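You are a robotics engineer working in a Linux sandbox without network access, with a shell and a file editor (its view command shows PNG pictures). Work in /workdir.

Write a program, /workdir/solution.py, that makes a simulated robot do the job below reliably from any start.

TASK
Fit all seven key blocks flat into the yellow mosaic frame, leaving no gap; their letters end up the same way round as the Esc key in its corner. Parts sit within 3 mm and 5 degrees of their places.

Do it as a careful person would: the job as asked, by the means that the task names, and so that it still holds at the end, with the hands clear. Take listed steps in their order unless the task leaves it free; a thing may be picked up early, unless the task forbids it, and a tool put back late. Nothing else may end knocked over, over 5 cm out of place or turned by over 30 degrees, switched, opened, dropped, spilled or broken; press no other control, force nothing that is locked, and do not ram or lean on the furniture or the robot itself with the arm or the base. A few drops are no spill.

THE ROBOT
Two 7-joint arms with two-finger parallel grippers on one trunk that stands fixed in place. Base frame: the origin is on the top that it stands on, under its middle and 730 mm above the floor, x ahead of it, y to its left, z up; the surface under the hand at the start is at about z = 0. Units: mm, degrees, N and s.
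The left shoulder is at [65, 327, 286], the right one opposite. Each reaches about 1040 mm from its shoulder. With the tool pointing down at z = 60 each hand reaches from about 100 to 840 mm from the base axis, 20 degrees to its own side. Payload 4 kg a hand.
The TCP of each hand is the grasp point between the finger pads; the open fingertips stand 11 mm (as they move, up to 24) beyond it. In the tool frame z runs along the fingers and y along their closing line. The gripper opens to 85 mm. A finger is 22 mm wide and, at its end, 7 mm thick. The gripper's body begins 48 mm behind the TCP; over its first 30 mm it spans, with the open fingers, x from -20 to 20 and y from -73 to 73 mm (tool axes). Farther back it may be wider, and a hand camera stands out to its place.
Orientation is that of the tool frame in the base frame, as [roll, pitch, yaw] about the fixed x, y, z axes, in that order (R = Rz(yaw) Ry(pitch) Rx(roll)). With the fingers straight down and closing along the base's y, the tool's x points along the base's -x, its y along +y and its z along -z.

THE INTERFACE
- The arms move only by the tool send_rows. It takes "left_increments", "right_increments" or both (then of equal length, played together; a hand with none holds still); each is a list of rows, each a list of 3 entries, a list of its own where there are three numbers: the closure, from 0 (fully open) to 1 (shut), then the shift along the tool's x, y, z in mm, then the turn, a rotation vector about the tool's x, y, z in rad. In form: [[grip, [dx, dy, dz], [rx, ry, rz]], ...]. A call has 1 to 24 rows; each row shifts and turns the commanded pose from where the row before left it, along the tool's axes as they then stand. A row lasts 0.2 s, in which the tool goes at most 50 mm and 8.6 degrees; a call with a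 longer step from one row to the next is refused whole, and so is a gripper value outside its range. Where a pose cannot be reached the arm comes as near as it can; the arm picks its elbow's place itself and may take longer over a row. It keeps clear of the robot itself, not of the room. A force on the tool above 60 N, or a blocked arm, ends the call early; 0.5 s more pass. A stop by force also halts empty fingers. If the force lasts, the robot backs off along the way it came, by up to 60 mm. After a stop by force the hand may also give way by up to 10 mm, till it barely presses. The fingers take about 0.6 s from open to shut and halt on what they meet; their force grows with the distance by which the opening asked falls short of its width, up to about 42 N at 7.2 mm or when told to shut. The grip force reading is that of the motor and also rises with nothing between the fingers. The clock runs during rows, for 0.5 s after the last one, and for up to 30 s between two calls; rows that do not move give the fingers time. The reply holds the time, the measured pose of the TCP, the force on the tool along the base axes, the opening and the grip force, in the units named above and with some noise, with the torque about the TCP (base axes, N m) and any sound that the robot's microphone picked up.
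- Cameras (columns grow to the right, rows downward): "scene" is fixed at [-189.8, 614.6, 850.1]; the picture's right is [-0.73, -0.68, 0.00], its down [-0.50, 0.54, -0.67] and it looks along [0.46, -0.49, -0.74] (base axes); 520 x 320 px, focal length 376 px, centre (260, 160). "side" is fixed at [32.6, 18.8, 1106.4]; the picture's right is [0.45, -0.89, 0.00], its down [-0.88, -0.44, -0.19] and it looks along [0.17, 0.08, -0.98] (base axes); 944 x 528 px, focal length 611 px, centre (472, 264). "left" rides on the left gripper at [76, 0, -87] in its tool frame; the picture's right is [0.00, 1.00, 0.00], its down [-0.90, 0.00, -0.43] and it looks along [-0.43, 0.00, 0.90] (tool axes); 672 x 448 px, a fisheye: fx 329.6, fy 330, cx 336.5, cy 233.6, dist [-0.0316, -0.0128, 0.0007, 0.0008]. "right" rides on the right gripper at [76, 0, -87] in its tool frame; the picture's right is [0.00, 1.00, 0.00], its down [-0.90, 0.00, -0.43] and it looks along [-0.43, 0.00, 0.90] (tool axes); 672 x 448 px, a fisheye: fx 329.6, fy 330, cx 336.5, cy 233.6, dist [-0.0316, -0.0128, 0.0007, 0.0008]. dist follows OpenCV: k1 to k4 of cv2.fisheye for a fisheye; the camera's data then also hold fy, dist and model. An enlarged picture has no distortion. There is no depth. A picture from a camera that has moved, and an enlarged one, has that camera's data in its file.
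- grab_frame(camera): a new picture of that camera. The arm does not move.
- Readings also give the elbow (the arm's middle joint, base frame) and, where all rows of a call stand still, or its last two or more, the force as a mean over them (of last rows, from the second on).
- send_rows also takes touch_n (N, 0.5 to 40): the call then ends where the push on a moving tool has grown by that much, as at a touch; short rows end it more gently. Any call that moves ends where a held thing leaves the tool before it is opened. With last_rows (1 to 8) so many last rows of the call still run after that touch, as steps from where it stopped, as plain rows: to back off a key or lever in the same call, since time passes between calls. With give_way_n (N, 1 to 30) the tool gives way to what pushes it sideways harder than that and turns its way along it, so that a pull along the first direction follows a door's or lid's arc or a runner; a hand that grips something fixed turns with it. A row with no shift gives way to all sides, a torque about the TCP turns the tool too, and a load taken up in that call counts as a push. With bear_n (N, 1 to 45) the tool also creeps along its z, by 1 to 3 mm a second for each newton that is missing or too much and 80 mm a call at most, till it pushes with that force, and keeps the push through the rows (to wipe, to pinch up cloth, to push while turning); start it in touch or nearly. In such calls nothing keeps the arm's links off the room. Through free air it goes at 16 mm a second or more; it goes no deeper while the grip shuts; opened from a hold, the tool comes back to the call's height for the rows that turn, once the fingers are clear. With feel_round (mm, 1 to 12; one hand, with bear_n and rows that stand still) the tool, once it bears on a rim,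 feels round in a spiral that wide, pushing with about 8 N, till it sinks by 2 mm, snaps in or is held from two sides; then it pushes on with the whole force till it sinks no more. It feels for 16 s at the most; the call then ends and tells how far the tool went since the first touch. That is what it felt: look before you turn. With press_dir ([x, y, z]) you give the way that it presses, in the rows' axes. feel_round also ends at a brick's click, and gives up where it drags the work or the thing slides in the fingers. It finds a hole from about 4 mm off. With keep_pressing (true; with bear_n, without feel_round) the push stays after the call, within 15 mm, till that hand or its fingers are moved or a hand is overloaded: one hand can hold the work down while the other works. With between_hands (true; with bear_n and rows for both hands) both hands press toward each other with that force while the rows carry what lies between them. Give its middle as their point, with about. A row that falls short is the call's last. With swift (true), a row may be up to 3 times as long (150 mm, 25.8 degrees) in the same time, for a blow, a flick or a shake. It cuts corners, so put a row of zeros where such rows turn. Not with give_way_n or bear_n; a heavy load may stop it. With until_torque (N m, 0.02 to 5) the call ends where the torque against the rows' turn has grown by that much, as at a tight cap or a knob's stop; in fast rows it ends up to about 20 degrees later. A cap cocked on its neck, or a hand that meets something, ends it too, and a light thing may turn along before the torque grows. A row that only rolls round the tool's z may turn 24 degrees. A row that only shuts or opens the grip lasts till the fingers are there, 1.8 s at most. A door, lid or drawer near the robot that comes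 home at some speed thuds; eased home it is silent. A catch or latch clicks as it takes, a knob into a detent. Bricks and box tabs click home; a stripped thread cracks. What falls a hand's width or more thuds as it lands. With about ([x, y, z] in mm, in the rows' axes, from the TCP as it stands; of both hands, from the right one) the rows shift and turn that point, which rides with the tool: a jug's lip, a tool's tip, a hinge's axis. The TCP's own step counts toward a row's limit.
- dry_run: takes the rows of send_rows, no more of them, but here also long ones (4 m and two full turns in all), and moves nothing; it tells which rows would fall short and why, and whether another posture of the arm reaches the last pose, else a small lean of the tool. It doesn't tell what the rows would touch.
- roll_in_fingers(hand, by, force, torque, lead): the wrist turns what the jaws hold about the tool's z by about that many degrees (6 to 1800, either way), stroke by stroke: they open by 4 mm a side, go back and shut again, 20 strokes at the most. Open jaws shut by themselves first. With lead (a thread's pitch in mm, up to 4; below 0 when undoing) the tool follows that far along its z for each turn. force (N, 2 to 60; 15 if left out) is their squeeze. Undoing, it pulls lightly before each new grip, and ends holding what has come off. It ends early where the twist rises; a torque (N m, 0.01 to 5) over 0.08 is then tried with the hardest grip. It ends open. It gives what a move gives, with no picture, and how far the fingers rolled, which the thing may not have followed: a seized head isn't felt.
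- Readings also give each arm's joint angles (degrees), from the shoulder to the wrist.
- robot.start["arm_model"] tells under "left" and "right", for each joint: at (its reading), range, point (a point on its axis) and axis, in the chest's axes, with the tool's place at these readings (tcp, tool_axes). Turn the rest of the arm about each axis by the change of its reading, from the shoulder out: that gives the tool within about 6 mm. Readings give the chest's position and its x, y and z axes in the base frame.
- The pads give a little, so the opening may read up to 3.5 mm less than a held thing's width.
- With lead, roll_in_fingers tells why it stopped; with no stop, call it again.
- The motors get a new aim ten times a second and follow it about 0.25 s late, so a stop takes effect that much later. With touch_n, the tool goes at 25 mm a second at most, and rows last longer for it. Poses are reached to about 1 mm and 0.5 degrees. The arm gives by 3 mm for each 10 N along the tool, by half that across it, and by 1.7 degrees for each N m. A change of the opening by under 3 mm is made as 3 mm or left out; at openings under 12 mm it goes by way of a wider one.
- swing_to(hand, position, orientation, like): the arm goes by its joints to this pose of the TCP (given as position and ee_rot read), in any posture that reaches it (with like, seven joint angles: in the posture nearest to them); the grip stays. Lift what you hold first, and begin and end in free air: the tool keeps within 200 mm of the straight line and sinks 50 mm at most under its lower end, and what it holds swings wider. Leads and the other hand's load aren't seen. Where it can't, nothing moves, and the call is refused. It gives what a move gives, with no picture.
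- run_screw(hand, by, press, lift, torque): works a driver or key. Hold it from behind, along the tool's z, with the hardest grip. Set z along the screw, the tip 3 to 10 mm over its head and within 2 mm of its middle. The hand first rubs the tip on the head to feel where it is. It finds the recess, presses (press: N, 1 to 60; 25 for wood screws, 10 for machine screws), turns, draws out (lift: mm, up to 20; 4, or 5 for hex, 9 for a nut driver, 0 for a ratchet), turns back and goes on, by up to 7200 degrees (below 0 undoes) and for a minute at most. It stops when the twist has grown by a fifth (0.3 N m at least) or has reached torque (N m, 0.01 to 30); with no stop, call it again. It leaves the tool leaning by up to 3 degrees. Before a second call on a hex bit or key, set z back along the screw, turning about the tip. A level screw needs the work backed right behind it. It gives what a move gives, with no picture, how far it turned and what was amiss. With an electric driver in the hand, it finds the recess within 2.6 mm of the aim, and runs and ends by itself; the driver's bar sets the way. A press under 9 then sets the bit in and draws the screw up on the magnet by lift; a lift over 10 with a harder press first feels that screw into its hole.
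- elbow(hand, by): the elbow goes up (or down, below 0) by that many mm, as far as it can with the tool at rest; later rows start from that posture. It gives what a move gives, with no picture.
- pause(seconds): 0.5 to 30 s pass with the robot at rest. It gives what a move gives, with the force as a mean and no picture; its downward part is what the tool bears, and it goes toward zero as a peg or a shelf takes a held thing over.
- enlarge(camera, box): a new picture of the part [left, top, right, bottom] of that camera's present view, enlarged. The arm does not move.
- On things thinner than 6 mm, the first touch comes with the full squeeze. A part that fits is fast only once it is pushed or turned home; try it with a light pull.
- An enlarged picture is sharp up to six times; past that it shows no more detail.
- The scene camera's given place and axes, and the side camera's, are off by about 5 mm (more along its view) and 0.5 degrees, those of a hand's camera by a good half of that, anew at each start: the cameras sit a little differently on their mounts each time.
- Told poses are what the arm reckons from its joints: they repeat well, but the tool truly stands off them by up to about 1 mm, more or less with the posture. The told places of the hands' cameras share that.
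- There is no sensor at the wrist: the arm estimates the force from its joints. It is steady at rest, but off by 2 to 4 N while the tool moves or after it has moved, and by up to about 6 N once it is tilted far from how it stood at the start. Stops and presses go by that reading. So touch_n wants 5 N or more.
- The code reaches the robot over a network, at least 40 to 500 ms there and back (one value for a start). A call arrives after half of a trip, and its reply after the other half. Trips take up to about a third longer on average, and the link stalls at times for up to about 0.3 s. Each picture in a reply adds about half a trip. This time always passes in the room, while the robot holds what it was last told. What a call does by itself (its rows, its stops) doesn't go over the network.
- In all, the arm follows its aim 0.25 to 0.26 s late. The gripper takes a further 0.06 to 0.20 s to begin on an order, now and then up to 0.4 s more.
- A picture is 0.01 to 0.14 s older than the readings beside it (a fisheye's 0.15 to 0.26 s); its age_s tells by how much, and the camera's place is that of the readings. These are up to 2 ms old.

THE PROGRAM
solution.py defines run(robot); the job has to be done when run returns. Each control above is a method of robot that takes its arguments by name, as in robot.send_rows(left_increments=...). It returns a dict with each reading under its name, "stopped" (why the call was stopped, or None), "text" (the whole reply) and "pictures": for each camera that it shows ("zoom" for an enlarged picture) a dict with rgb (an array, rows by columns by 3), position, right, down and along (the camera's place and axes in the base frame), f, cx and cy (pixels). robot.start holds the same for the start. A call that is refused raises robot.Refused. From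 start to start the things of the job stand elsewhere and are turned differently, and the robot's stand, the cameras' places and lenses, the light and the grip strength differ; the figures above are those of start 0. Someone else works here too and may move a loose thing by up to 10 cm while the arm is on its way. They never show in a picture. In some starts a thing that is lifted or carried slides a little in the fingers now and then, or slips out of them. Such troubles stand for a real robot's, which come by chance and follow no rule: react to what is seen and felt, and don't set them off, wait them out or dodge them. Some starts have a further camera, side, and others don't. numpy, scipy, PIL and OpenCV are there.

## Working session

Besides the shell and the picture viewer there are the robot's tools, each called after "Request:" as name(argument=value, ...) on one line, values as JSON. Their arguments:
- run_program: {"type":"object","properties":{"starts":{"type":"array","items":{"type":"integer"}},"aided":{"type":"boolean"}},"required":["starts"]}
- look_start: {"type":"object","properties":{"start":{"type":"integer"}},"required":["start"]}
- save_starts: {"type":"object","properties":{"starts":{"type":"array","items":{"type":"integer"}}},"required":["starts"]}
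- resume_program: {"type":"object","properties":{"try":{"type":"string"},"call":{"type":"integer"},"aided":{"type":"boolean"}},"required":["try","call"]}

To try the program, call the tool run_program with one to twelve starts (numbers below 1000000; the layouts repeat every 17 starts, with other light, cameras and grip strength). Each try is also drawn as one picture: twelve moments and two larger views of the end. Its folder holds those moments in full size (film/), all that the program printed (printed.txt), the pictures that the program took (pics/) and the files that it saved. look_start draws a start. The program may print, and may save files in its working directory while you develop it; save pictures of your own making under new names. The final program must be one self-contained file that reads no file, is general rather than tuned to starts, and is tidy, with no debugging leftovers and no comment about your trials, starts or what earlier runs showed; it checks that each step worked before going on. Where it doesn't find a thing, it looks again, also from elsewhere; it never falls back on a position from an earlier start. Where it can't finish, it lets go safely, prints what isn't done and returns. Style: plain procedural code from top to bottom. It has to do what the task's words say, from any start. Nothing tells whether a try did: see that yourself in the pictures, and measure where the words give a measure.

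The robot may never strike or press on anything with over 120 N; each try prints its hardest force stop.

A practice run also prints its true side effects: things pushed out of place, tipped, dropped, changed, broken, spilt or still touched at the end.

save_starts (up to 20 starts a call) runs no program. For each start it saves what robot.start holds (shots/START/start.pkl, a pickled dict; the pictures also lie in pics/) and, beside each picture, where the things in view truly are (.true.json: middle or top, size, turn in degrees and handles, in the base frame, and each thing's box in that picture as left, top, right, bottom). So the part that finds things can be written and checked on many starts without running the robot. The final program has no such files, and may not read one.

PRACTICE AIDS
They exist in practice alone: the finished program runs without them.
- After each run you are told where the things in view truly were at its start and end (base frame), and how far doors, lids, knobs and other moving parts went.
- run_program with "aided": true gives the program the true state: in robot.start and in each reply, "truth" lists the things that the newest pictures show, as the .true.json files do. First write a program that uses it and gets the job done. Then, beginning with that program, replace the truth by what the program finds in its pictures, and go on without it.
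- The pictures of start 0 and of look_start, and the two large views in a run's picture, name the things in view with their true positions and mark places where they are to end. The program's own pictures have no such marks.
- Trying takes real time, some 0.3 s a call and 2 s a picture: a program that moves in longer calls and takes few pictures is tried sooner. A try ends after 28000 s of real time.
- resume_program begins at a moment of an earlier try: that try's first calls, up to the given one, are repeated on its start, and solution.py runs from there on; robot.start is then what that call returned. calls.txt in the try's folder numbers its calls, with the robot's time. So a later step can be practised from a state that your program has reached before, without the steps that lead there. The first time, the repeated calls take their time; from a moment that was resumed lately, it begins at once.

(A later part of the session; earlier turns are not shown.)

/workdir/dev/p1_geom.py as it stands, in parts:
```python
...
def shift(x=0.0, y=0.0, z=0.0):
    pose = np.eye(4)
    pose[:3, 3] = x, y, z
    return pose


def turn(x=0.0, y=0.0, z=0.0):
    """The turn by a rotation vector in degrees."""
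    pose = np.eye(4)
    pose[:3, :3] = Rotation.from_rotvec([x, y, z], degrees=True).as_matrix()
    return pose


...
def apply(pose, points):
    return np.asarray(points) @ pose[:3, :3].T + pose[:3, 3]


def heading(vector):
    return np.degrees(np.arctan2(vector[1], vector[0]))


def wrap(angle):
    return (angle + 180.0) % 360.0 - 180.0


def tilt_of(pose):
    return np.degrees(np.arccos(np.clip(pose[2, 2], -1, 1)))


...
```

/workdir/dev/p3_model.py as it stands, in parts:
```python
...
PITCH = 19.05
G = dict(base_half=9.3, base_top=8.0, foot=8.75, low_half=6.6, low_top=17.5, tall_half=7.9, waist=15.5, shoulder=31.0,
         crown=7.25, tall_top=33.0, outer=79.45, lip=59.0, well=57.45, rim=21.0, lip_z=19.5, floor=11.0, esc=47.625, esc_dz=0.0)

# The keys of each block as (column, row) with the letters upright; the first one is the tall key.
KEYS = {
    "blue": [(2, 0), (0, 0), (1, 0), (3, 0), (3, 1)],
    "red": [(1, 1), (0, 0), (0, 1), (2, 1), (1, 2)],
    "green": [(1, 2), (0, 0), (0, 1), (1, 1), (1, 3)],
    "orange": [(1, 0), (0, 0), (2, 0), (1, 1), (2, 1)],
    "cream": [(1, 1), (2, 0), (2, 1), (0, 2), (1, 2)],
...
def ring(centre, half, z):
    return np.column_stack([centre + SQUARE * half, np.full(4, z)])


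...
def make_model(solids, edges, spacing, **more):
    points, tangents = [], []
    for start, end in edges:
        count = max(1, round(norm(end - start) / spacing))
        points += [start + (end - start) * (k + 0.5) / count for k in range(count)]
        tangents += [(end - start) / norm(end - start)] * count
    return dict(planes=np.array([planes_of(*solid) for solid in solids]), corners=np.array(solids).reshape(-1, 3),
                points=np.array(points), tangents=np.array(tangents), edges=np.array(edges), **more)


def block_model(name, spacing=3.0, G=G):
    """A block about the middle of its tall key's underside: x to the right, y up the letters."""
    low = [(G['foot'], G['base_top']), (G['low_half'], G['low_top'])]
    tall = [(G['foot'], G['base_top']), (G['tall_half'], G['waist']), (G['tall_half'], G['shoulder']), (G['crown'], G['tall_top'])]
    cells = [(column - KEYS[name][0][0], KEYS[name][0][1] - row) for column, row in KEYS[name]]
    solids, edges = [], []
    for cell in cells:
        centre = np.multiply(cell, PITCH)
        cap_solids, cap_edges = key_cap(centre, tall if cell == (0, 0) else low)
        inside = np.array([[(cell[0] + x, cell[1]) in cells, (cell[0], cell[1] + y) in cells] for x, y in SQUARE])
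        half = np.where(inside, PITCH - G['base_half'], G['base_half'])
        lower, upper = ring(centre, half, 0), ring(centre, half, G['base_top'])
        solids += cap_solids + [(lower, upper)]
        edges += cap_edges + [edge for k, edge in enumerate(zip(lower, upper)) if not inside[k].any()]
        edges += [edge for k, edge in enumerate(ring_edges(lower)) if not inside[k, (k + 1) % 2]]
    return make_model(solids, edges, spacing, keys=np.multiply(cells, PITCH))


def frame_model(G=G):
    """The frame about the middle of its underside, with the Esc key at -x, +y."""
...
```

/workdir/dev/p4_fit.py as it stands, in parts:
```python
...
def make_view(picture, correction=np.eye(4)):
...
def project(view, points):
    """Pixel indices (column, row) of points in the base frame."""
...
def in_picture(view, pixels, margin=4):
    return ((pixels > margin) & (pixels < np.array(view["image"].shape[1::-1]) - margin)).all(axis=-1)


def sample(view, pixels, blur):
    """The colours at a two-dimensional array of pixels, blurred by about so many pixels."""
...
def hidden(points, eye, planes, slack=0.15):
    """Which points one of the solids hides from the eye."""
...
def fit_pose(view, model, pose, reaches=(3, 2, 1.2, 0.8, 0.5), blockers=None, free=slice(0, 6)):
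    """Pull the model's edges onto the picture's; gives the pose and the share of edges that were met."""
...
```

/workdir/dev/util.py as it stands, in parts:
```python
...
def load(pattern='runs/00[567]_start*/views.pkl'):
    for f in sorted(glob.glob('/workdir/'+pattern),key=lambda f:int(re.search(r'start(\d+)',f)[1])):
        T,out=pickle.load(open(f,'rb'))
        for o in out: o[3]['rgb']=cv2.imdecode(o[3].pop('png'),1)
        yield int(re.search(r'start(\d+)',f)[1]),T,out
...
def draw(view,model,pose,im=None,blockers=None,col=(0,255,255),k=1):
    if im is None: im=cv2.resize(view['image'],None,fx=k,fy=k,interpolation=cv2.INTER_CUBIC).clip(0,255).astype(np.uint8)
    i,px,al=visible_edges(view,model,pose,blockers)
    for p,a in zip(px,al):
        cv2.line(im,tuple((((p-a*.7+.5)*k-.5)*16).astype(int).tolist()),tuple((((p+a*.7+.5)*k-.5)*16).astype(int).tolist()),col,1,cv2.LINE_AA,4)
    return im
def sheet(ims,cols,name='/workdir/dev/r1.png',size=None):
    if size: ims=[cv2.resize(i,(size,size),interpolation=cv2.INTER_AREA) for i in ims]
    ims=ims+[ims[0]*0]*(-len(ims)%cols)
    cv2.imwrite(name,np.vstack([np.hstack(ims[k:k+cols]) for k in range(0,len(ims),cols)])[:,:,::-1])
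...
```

```bash
cd /workdir; python3 - <<'E'
import re
s=open('dev/p3_model.py').read()
a=s.index('G = dict');b=s.index('# The keys of each')
s=s[:a]+'''G = dict(base_half=9.25, base_top=8.15, foot=8.62, low_half=6.72, low_top=17.4, tall_half=7.85, waist=15.5, shoulder=30.8,
         crown=7.28, tall_top=32.65, outer=79.45, lip=59.38, well=57.79, rim=21.35, lip_z=19.68, floor=10.48, esc=48.0, esc_dz=0.0)

'''+s[b:]
s=s.replace("lower, upper = ring(centre, half, 0), ring","lower, upper = ring(centre, half, 0.5), ring")
open('dev/p3_model.py','w').write(s)
E
cat > dev/p5_search.py <<'E'

# ---------------------------------------------------------------- finding a block in any attitude

BLOCKS = {name: block_model(name) for name in KEYS}
COARSE_BLOCKS = {name: block_model(name, 6.0) for name in KEYS}
FRAME = frame_model()
BINS, CELL, HALF_CELLS = 12, 1.5, 54


def facing(direction):
    """A turn whose z axis points along the direction."""
    axis = np.cross([0, 0, 1], direction)
    return turn(*axis / max(norm(axis), 1e-9) * heading([direction[2], norm(direction[:2])]))


def sphere_points(count):
    heights = 1 - (2 * np.arange(count) + 1) / count
    angles = np.arange(count) * np.pi * (3 - np.sqrt(5))
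    return np.column_stack([np.sqrt(1 - heights ** 2) * np.cos(angles), np.sqrt(1 - heights ** 2) * np.sin(angles), heights])


def edge_maps(view, plane):
    """How much edge of each direction there is in the cells of a square patch of the plane."""
    steps = (np.arange(3 * (2 * HALF_CELLS + 1)) - 3 * HALF_CELLS - 1) * CELL / 3
    grid = apply(plane, np.stack(np.meshgrid(steps, steps, [0]), axis=-1)[:, :, 0])
    pixels = project(view, grid)
    patch = sample(view, pixels, 0.3 * view["focal"][0] / norm(plane[:3, 3] - view["camera"][:3, 3]))
    light = norm(patch, axis=2, keepdims=True) + 60
    across, down = (cv2.Sobel(patch, -1, *order, scale=0.25) / light for order in ((1, 0), (0, 1)))
    cosine, sine, total = (cv2.GaussianBlur(part.sum(axis=2), (0, 0), 1.0) for part in (
        across ** 2 - down ** 2, 2 * across * down, across ** 2 + down ** 2))
    strength = np.hypot(cosine, sine) / (total + 0.05 ** 2) * in_picture(view, pixels)
    maps = np.array([cv2.dilate(strength * np.exp(5 * (np.cos(np.arctan2(sine, cosine) - 2 * np.pi * k / BINS) + 1) * -1),
                                np.ones((3, 3))) for k in range(BINS)])
    maps = np.array([cv2.GaussianBlur(one, (0, 0), 1.5)[1::3, 1::3] for one in maps])
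    return np.uint8(100 + 150 * (maps - 0.6 * maps.mean(axis=0)))


def likely_poses(view, name, place, upright, leeway=14, count=10):
    """The poses of the block near the place whose edges agree best with the picture."""
    model = COARSE_BLOCKS[name]
    middle = model["corners"].mean(axis=0)
    ray = place - view["camera"][:3, 3]
    plane = shift(*place) @ facing(ray)
    size = 2 * leeway + 1
    windows = np.lib.stride_tricks.sliding_window_view(edge_maps(view, plane), (size, size), axis=(1, 2))
    rolls = np.arange(0, 360, 6)
    spins = np.exp(1j * np.radians(rolls))
    found = []
    for direction in sphere_points(340):
        aspect = inv(facing(direction)) @ shift(*-middle)
        up = (complex(*aspect[:2, 2]) * spins * complex(*plane[2, :2]).conjugate()).real + aspect[2, 2] * plane[2, 2]
        wanted = (up > np.cos(np.radians(30))) == upright
        if not wanted.any():
            continue
        seen = ~hidden(model["points"], middle - direction * norm(ray), model["planes"])
        ends = apply(aspect, [model["points"][seen], (model["points"] + model["tangents"])[seen]])
        flat = (ends[..., 0] + 1j * ends[..., 1]) / (1 + ends[..., 2] / norm(ray))
        long = abs(flat[1] - flat[0]) > 0.45
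        spots, angles = flat[0, long] / CELL, np.angle(flat[1] - flat[0], deg=True)[long]
        for roll, spin in zip(rolls[wanted], spins[wanted]):
            rows, columns = (np.clip(np.round(part).astype(int) + HALF_CELLS - leeway, 0, windows.shape[1] - 1)
                             for part in ((spots * spin).imag, (spots * spin).real))
            bins = np.round((angles + roll) * BINS / 180).astype(int) % BINS
            scores = windows[bins, rows, columns].sum(axis=0, dtype=np.uint16)
            found.append((int(scores.max()) - 115 * len(spots), scores.argmax(), roll, aspect))
    poses = []
    for _, best, roll, aspect in sorted(found, key=lambda entry: -entry[0])[:300]:
        row, column = divmod(best, size)
        pose = plane @ shift((column - leeway) * CELL, (row - leeway) * CELL) @ turn(z=roll) @ aspect
        if len(poses) < count and all(gap_between(model, pose, other) > 7 for other in poses):
            poses.append(pose)
    return poses


def gap_between(model, pose, other):
    return norm(apply(pose, model["corners"]) - apply(other, model["corners"]), axis=1).max()

E
cat > dev/t_search.py <<'E'
for f in 'p1_geom p2_motion p3_model p4_fit p5_search util'.split(): exec(open(f'/workdir/dev/{f}.py').read())
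rng=np.random.default_rng(0);ims=[];t0=time.time();N=0
for s,T,out in load():
    for kind,h,n,p,tool in out:
        if kind!='survey' and 'key' in n:
            v=make_view(p);name=n.split()[0];t=T[n];m=BLOCKS[name]
            place=np.array([*(t['centre'][:2]+rng.uniform(-10,10,2)),22]);res=[]
            for up in ([True] if N%4 else [True,False]) if t['tilt']<40 else [True,False]:
                for k,q in enumerate(likely_poses(v,name,place,up)):
                    pose,sup=fit_pose(v,m,q,(2,1.2,.8,.5))
                    res.append((sup,k,pose,up))
            N+=1
            res.sort(key=lambda r:-r[0]);sup,k,pose,up=res[0]
            c=m['corners'];err=apply(pose,(c.min(0)+c.max(0))/2)-t['centre']
            second=[r for r in res if gap_between(m,r[2],pose)>12]
            first=min(r[1] for r in res if gap_between(m,r[2],pose)<4)
            bad=norm(err[:2])>9 or abs(wrap(heading(pose[:,0])-t['yaw']))>4 or abs(tilt_of(pose)-t['tilt'])>3
            if bad or sup<.55 or first>0 or (second and second[0][0]>sup-.15):
                print(s,kind,name,'sup %.2f rank %d second %.2f'%(sup,first,second[0][0] if second else 0),second and second[0][3],err,'tilt %.0f/%d'%(tilt_of(pose),t['tilt']),'BAD' if bad else '')
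                if bad or sup<.5: ims.append(draw(v,m,pose))
print(N,time.time()-t0)
if ims: sheet(ims[:16],4,size=450)
E
python3 dev/t_search.py
```

```text
17 near red sup 0.80 rank 2 second 0.48 True [0.08 0.82 0.79] tilt 1/0 
18 far cream sup 0.57 rank 1 second 0.42 True [-1.28  2.4   6.96] tilt 1/0 
18 far red sup 0.55 rank 4 second 0.52 True [-1.19  1.06  3.32] tilt 7/0 BAD
18 near black sup 0.65 rank 0 second 0.56 True [ 4.26 -3.12  4.3 ] tilt 11/13 
18 near blue sup 0.75 rank 1 second 0.48 True [3.5  0.12 1.04] tilt 0/0 
19 far cream sup 0.53 rank 0 second 0.37 True [-2.22  2.43  5.82] tilt 3/0 
19 far grey sup 0.52 rank 2 second 0.51 True [0.63 2.42 7.96] tilt 5/0 BAD
19 far blue sup 0.69 rank 5 second 0.59 False [-0.06  3.44 -2.69] tilt 82/93 BAD
19 near black sup 0.76 rank 1 second 0.51 True [1.67 0.32 3.66] tilt 11/13 
19 near blue sup 0.71 rank 7 second 0.60 False [ 0.89 -2.72 -0.21] tilt 93/93 
19 near red sup 0.83 rank 1 second 0.47 True [-2.48 -0.37 -0.81] tilt 17/17 
20 far orange sup 0.72 rank 2 second 0.64 True [ 1.43  0.22 -3.52] tilt 1/0 
20 near cream sup 0.60 rank 1 second 0.40 False [-0.92 -0.49 -0.36] tilt 3/0 BAD
21 far black sup 0.76 rank 1 second 0.45 True [-0.19 -1.1   1.  ] tilt 22/22 
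21 far blue sup 0.76 rank 0 second 0.43 True [  4.24   8.29 -10.07] tilt 14/15 BAD
21 far green sup 0.76 rank 1 second 0.46 True [  5.63   8.07 -10.59] tilt 11/11 BAD
21 near grey sup 0.79 rank 2 second 0.52 True [4.33 1.04 0.59] tilt 11/11 
21 near blue sup 0.79 rank 1 second 0.42 False [ -3.29  -6.69 -11.36] tilt 15/15 
21 near green sup 0.56 rank 2 second 0.51 True [ 9.17 -2.92 -8.64] tilt 11/11 BAD
22 far cream sup 0.57 rank 0 second 0.46 True [-3.9  -2.9   1.58] tilt 0/0 
22 far blue sup 0.66 rank 0 second 0.53 True [1.93 1.91 7.45] tilt 5/0 BAD
22 far red sup 0.75 rank 2 second 0.51 True [2.39 0.66 6.18] tilt 10/10 
22 near black sup 0.57 rank 1 second 0.51 True [ 2.38 -2.7  -3.6 ] tilt 14/0 BAD
22 near orange sup 0.58 rank 0 second 0.48 True [-3.59  0.94 -2.3 ] tilt 20/17 BAD
23 far cream sup 0.62 rank 1 second 0.44 True [-0.41  5.22  4.26] tilt 0/0 
23 far blue sup 0.83 rank 1 second 0.61 True [-4.28  2.26  2.61] tilt 1/0 
23 near cream sup 0.67 rank 1 second 0.39 True [ 4.12 -0.    2.68] tilt 0/0 
23 near green sup 0.64 rank 1 second 0.45 True [-0.36  0.94  1.14] tilt 8/12 BAD
24 far grey sup 0.62 rank 3 second 0.48 True [ 1.7  -0.85  4.14] tilt 2/0 
24 far red sup 0.59 rank 0 second 0.47 True [-1.37  0.93  6.89] tilt 8/0 BAD
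24 near green sup 0.79 rank 2 second 0.38 True [2.11 2.89 5.24] tilt 0/0 
25 far grey sup 0.73 rank 2 second 0.43 True [-1.38 -0.57  2.47] tilt 12/12 
25 far cream sup 0.62 rank 1 second 0.39 True [1.64 2.39 1.22] tilt 0/0 
25 far blue sup 0.76 rank 2 second 0.61 False [-1.69  0.88 12.89] tilt 93/93 
25 near black sup 0.72 rank 4 second 0.45 True [1.02 1.36 1.25] tilt 0/0 
25 near green sup 0.69 rank 1 second 0.54 False [ 0.61 -0.48  8.48] tilt 1/0 
26 far black sup 0.83 rank 1 second 0.52 True [ 3.34  2.51 -2.14] tilt 1/0 
26 far grey sup 0.70 rank 1 second 0.47 True [2.17 0.77 1.48] tilt 0/0 
26 far red sup 0.78 rank 1 second 0.42 True [1.98 3.61 4.65] tilt 0/0 
26 near orange sup 0.59 rank 0 second 0.38 True [ 1.36 -1.08 -2.63] tilt 8/0 BAD
26 near grey sup 0.79 rank 1 second 0.41 True [-1.88 -0.92 -1.2 ] tilt 0/0 
26 near blue sup 0.51 rank 0 second 0.44 True [0.08 1.43 3.04] tilt 6/0 BAD
26 near red sup 0.78 rank 1 second 0.49 True [0.05 1.8  3.33] tilt 0/0 
26 near green sup 0.78 rank 7 second 0.40 True [-0.22  1.26  3.49] tilt 1/0 
135 107.76365208625793
```

View /workdir/dev/r1.png

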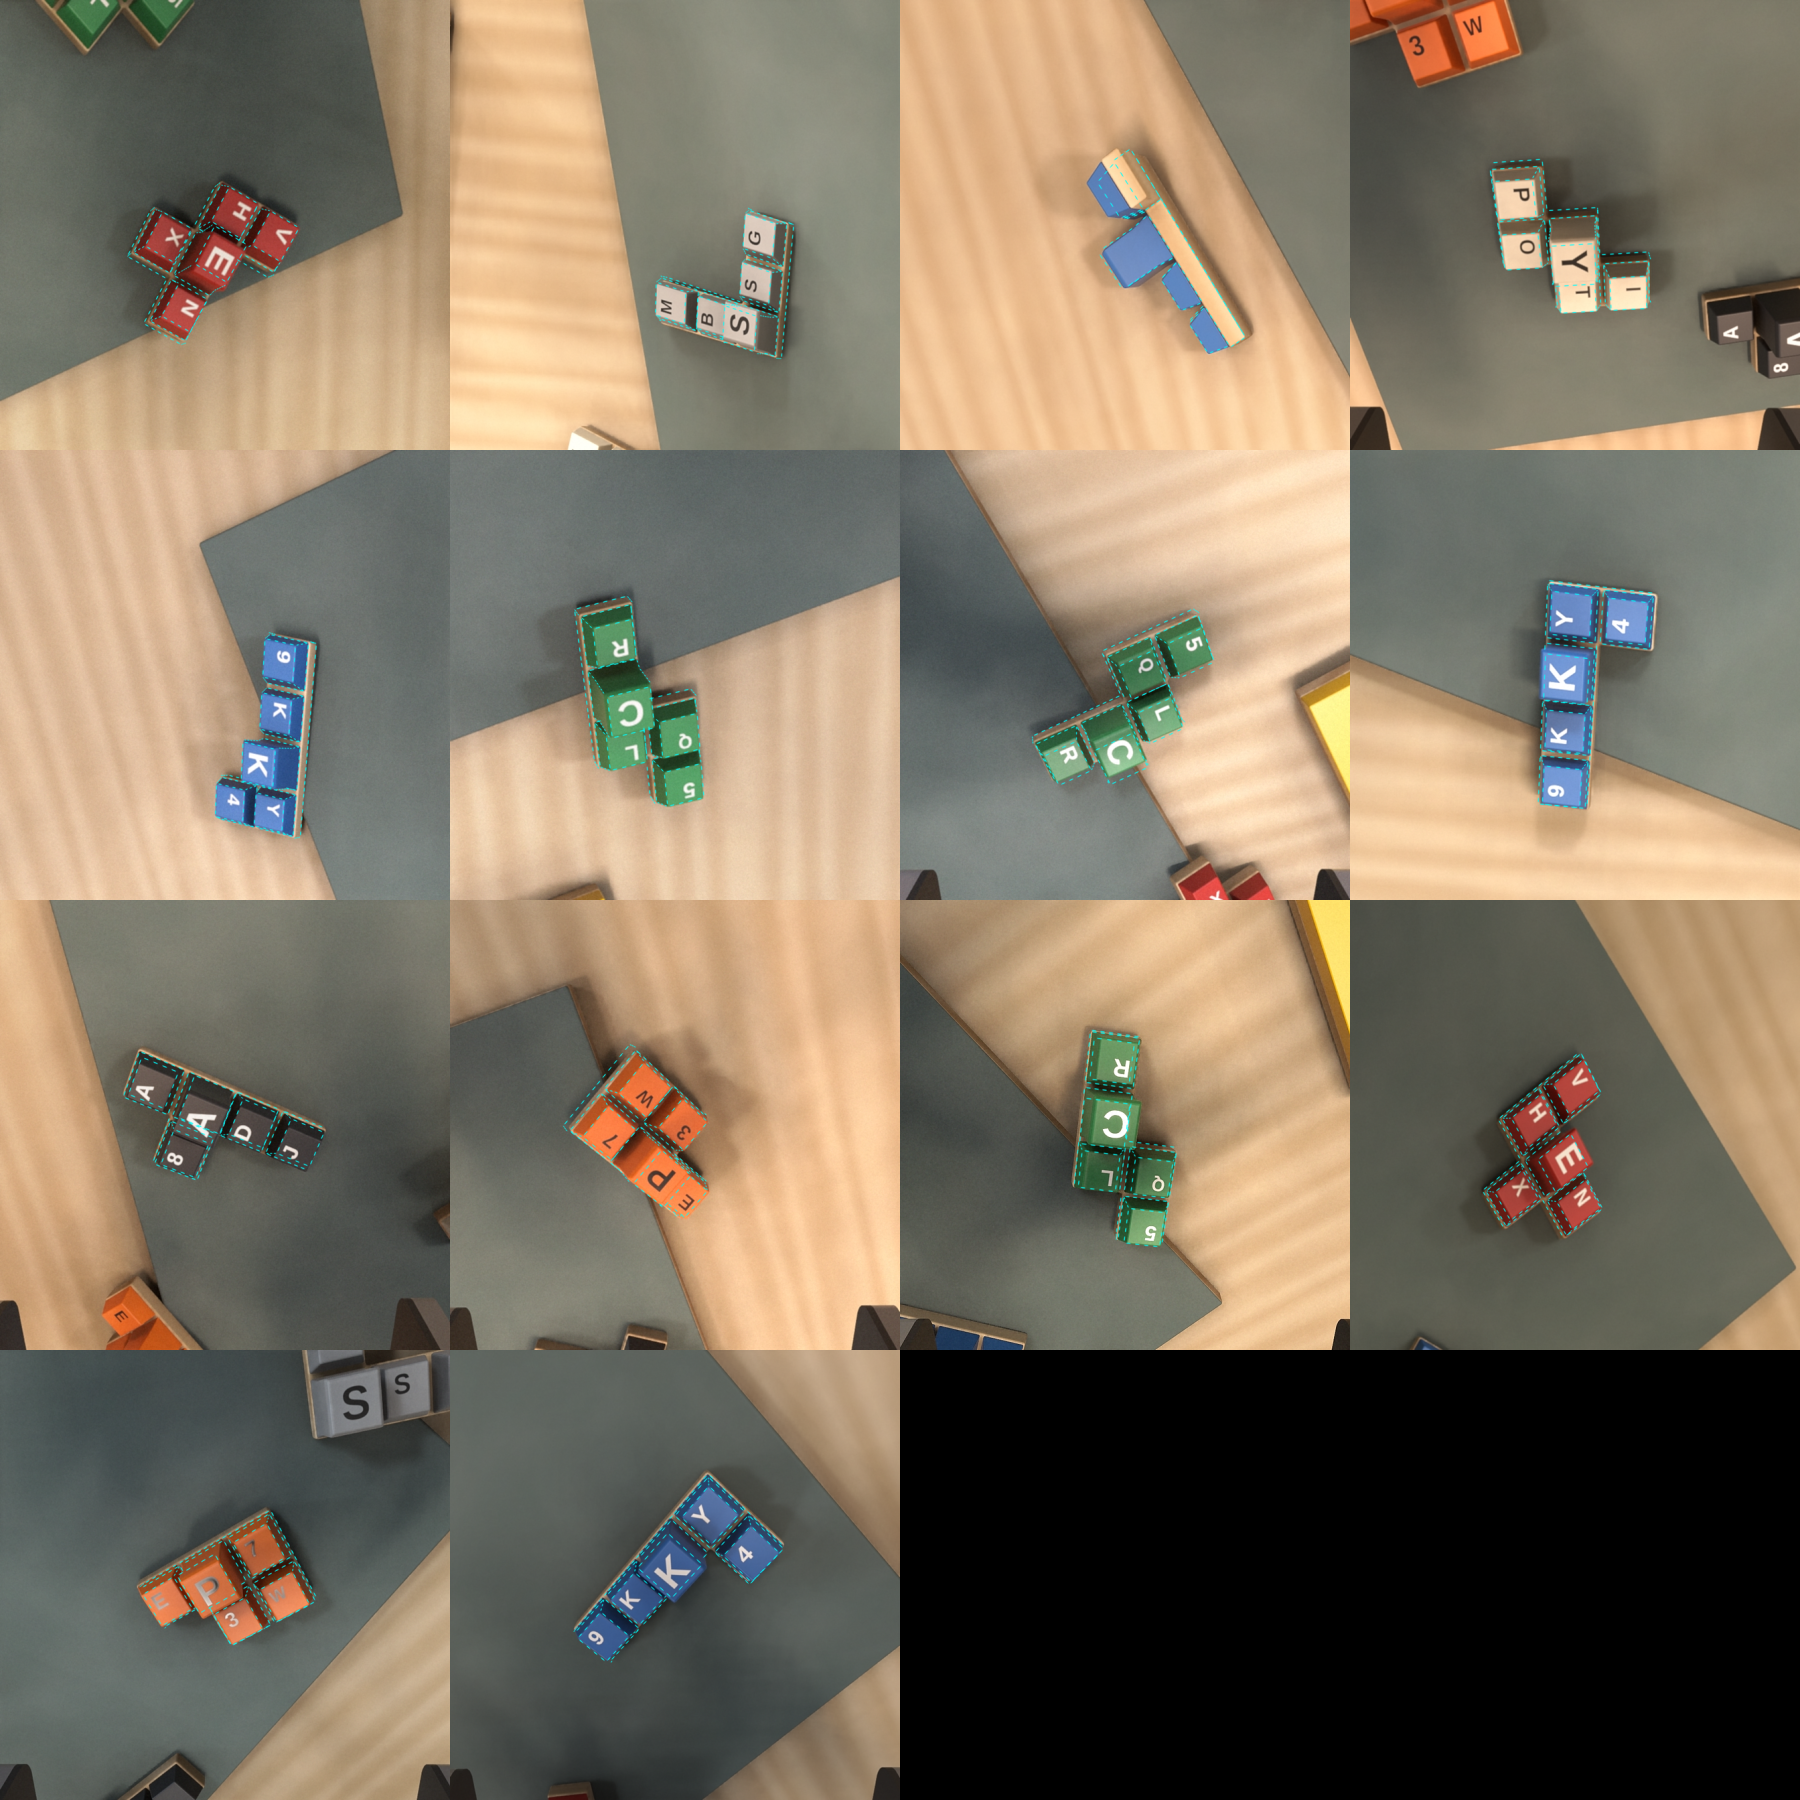

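```bash
cd /workdir; ls; ls dev runs; cat dev/p1_geom.py dev/p2_motion.py dev/p3_model.py
```

```text
dev
pics
runs
shots
solution.py
start0
dev:
base.py
cam.py
kin.py
m_collect.py
ov.py
ov0.png
ov1.png
p1_geom.py
p2_motion.py
p3_model.py
p4_fit.py
p5_search.py
pole.py
r1.png
r1.py
r2.png
r3.py
sheet.py
t_geo.py
t_geo2.py
t_search.py
tile.py
util.py
z0.png
z1.png

runs:
002_start0
003_start8
004_start0
005_start17
005_start20
006_start18
006_start19
006_start21
006_start22
006_start23
006_start24
006_start25
006_start26
import itertools
import pickle

import cv2
import numpy as np
from numpy.linalg import inv, norm
from scipy.optimize import least_squares
from scipy.spatial import ConvexHull
from scipy.spatial.transform import Rotation

HANDS = ("left", "right")


# ---------------------------------------------------------------- poses (4 x 4, mm)

def shift(x=0.0, y=0.0, z=0.0):
    pose = np.eye(4)
    pose[:3, 3] = x, y, z
    return pose


def turn(x=0.0, y=0.0, z=0.0):
    """The turn by a rotation vector in degrees."""
    pose = np.eye(4)
    pose[:3, :3] = Rotation.from_rotvec([x, y, z], degrees=True).as_matrix()
    return pose


def turn_of(pose):
    return Rotation.from_matrix(pose[:3, :3]).as_rotvec(degrees=True)


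def apply(pose, points):
    return np.asarray(points) @ pose[:3, :3].T + pose[:3, 3]


def heading(vector):
    return np.degrees(np.arctan2(vector[1], vector[0]))


def wrap(angle):
    return (angle + 180.0) % 360.0 - 180.0


def tilt_of(pose):
    return np.degrees(np.arccos(np.clip(pose[2, 2], -1, 1)))


DOWN = turn(x=180)


# ---------------------------------------------------------------- moving the arms

UPPER_ARM, FOREARM, WRIST_TO_TCP = 421.0, 314.3, 309.5
JOINT_LIMITS = np.array([175, 126, 175, 145, 175, 117, 175])
FULL_OPENING = 85.0

state = {}


def start_state(robot):
    state.clear()
    state.update(robot=robot, reading=robot.start, aim={}, opening={}, shoulder={})
    for hand in HANDS:
        first_joint = robot.start["arm_model"][hand]["point"][0]
        state["shoulder"][hand] = np.add(robot.start["chest position"], [*first_joint[:2], 0])
        state["aim"][hand] = tool_pose(hand)
        state["opening"][hand] = FULL_OPENING


def tool_pose(hand):
    pose = shift(*state["reading"][hand + "_position"])
    pose[:3, :3] = Rotation.from_euler("xyz", state["reading"][hand + "_ee_rot"], degrees=True).as_matrix()
    return pose


def posture(hand, tool):
    """The joint angles that give this tool pose with the elbow up, or None."""
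    wrist = apply(tool, [0, 0, -WRIST_TO_TCP]) - state["shoulder"][hand]
    cosine = (wrist @ wrist - UPPER_ARM ** 2 - FOREARM ** 2) / (2 * UPPER_ARM * FOREARM)
    if abs(cosine) >= 1:
        return None
    elbow = np.degrees(np.arccos(cosine))
    raised = heading([wrist[2], norm(wrist[:2])]) - heading(
        [UPPER_ARM + FOREARM * cosine, FOREARM * np.sqrt(1 - cosine ** 2)])
    rest = inv(turn(z=heading(wrist)) @ turn(y=raised + elbow)) @ tool @ turn(z=180)
    roll, bend, spin = heading(rest[:2, 2]), tilt_of(rest), heading([-rest[2, 0], rest[2, 1]])
    if abs(roll) > 90:
        roll, bend, spin = wrap(roll + 180), -bend, wrap(spin + 180)
    side = 1 if hand == "left" else -1
    return np.array([-side * heading(wrist), raised, 0, elbow, side * roll, bend, side * spin])


def to_polar(hand, tool):
    """Bearing and distance of the wrist from the shoulder, TCP height, lean and spin of the tool."""
    wrist = apply(tool, [0, 0, -WRIST_TO_TCP]) - state["shoulder"][hand]
    upright = turn(z=-heading(wrist)) @ tool @ DOWN
    lean = np.cross([0, 0, 1], upright[:3, 2])
    lean *= tilt_of(upright) / max(norm(lean), 1e-9)
    spin = heading((turn(*-lean) @ upright)[:2, 0])
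    return np.array([heading(wrist), norm(wrist[:2]), tool[2, 3], lean[0], lean[1], spin])


def from_polar(hand, polar):
    bearing, distance, height, lean_x, lean_y, spin = polar
    tool = (shift(*state["shoulder"][hand]) @ turn(z=bearing) @ shift(x=distance)
            @ turn(lean_x, lean_y) @ turn(z=spin) @ DOWN @ shift(z=WRIST_TO_TCP))
    tool[2, 3] = height
    return tool


def line(start, goal, step=45.0):
    """Poses along the straight way between two poses, a row apart."""
    twist = turn_of(inv(start) @ goal)
    way = goal[:3, 3] - start[:3, 3]
    count = int(max(norm(way) / step, norm(twist) / 8.0)) + 1
    return [shift(*way * k / count) @ start @ turn(*twist * k / count) for k in range(1, count + 1)]


def arc(hand, start, goal):
    """Poses along a way round the shoulder that keeps the last joint off its limits."""
    first, last = to_polar(hand, start), to_polar(hand, goal)
    for count in range(1, 200):
        part = np.linspace(0, 1, count + 1)
        poses = [from_polar(hand, first + (last - first) * k) for k in part]
        steps = [inv(a) @ b for a, b in zip(poses, poses[1:])]
        if all(norm(step[:3, 3]) < 45 and norm(turn_of(step)) < 8 for step in steps):
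            return poses[1:]


def follow(hand, poses, **options):
    """Send the hand through the poses; tells whether it went all the way."""
    closure = 1 - state["opening"][hand] / FULL_OPENING
    for first in range(0, len(poses), 24):
        rows = []
        for pose in poses[first:first + 24]:
            step = inv(state["aim"][hand]) @ pose
            rows.append([closure, step[:3, 3].tolist(), np.radians(turn_of(step)).tolist()])
            state["aim"][hand] = pose
        state["reading"] = state["robot"].send_rows(**{hand + "_increments": rows}, **options)
        error = inv(state["aim"][hand]) @ tool_pose(hand)
        if state["reading"]["stopped"] or norm(error[:3, 3]) > 6 or norm(turn_of(error)) > 3:
            state["aim"][hand] = tool_pose(hand)
            return False
    return True


def swing(hand, goal):
    """Go to the pose by the joints, into the elbow-up posture; tells whether that was possible."""
    angles = Rotation.from_matrix(goal[:3, :3]).as_euler("xyz", degrees=True)
    try:
        state["reading"] = state["robot"].swing_to(
            hand=hand, position=goal[:3, 3].tolist(), orientation=angles.tolist(), like=posture(hand, goal).tolist())
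    except state["robot"].Refused as e:
        print('refused',e)
        return False
    state["aim"][hand] = tool_pose(hand) if state["reading"]["stopped"] else goal
    return not state["reading"]["stopped"]


# ---------------------------------------------------------------- the shapes of the things

PITCH = 19.05
G = dict(base_half=9.25, base_top=8.15, foot=8.62, low_half=6.72, low_top=17.4, tall_half=7.85, waist=15.5, shoulder=30.8,
         crown=7.28, tall_top=32.65, outer=79.45, lip=59.38, well=57.79, rim=21.35, lip_z=19.68, floor=10.48, esc=48.0, esc_dz=0.0)

# The keys of each block as (column, row) with the letters upright; the first one is the tall key.
KEYS = {
    "blue": [(2, 0), (0, 0), (1, 0), (3, 0), (3, 1)],
    "red": [(1, 1), (0, 0), (0, 1), (2, 1), (1, 2)],
    "green": [(1, 2), (0, 0), (0, 1), (1, 1), (1, 3)],
    "orange": [(1, 0), (0, 0), (2, 0), (1, 1), (2, 1)],
    "cream": [(1, 1), (2, 0), (2, 1), (0, 2), (1, 2)],
    "grey": [(0, 2), (0, 0), (0, 1), (1, 2), (2, 2)],
    "black": [(1, 1), (1, 0), (0, 1), (1, 2), (1, 3)],
}
SQUARE = np.array([[1, 1], [-1, 1], [-1, -1], [1, -1]])


def ring(centre, half, z):
    return np.column_stack([centre + SQUARE * half, np.full(4, z)])


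def ring_edges(corners):
    return list(zip(corners, np.roll(corners, -1, axis=0)))


def planes_of(lower, upper):
    """The six planes (outward normal, offset) of the solid between two rings."""
    sides = np.cross(np.roll(lower, -1, axis=0) - lower, upper - lower)
    normals = np.vstack([sides / norm(sides, axis=1, keepdims=True), [[0, 0, -1], [0, 0, 1]]])
    points = np.vstack([lower, lower[:1], upper[:1]])
    return np.column_stack([normals, -(normals * points).sum(axis=1)])


def key_cap(centre, profile):
    rings = [ring(centre, half, z) for half, z in profile]
    solids = list(zip(rings, rings[1:]))
    edges = ring_edges(rings[0]) + ring_edges(rings[-1])
    for lower, upper in solids[:2]:
        edges += list(zip(lower, upper))
    return solids, edges


def make_model(solids, edges, spacing, **more):
    points, tangents = [], []
    for start, end in edges:
        count = max(1, round(norm(end - start) / spacing))
        points += [start + (end - start) * (k + 0.5) / count for k in range(count)]
        tangents += [(end - start) / norm(end - start)] * count
    return dict(planes=np.array([planes_of(*solid) for solid in solids]), corners=np.array(solids).reshape(-1, 3),
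                points=np.array(points), tangents=np.array(tangents), edges=np.array(edges), **more)


def block_model(name, spacing=3.0, G=G):
    """A block about the middle of its tall key's underside: x to the right, y up the letters."""
    low = [(G['foot'], G['base_top']), (G['low_half'], G['low_top'])]
    tall = [(G['foot'], G['base_top']), (G['tall_half'], G['waist']), (G['tall_half'], G['shoulder']), (G['crown'], G['tall_top'])]
    cells = [(column - KEYS[name][0][0], KEYS[name][0][1] - row) for column, row in KEYS[name]]
    solids, edges = [], []
    for cell in cells:
        centre = np.multiply(cell, PITCH)
        cap_solids, cap_edges = key_cap(centre, tall if cell == (0, 0) else low)
        inside = np.array([[(cell[0] + x, cell[1]) in cells, (cell[0], cell[1] + y) in cells] for x, y in SQUARE])
        half = np.where(inside, PITCH - G['base_half'], G['base_half'])
        lower, upper = ring(centre, half, 0.5), ring(centre, half, G['base_top'])
        solids += cap_solids + [(lower, upper)]
        edges += cap_edges + [edge for k, edge in enumerate(zip(lower, upper)) if not inside[k].any()]
        edges += [edge for k, edge in enumerate(ring_edges(lower)) if not inside[k, (k + 1) % 2]]
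    return make_model(solids, edges, spacing, keys=np.multiply(cells, PITCH))


def frame_model(G=G):
    """The frame about the middle of its underside, with the Esc key at -x, +y."""
    outer, well, rim = G['outer'], G['well'], G['rim']
    esc = np.array([-G['esc'], G['esc']]); z = G['floor'] + G['esc_dz']
    solids, edges = key_cap(esc, [(G['foot'], z + G['base_top']), (G['low_half'], z + G['low_top'])])
    solids += [(ring(esc, G['base_half'], z), ring(esc, G['base_half'], z + G['base_top']))]
    solids += [(ring(0, outer, 0), ring(0, outer, G['floor']))]
    for quarter in range(4):
        for (inner_low, z_low), (inner_high, z_high) in (((well, 0), (well, G['lip_z'])), ((well, G['lip_z']), (G['lip'], rim))):
            solids.append([apply(turn(z=90 * quarter), ring([(inner + outer) / 2, 0], [(outer - inner) / 2, outer], z))
                           for inner, z in ((inner_low, z_low), (inner_high, z_high))])
    for half, z in ((outer, 0), (outer, rim), (G['lip'], rim), (well, G['lip_z']), (well, G['floor'])):
        edges += ring_edges(ring(0, half, z))
    return make_model(solids, edges, 4.0)
```

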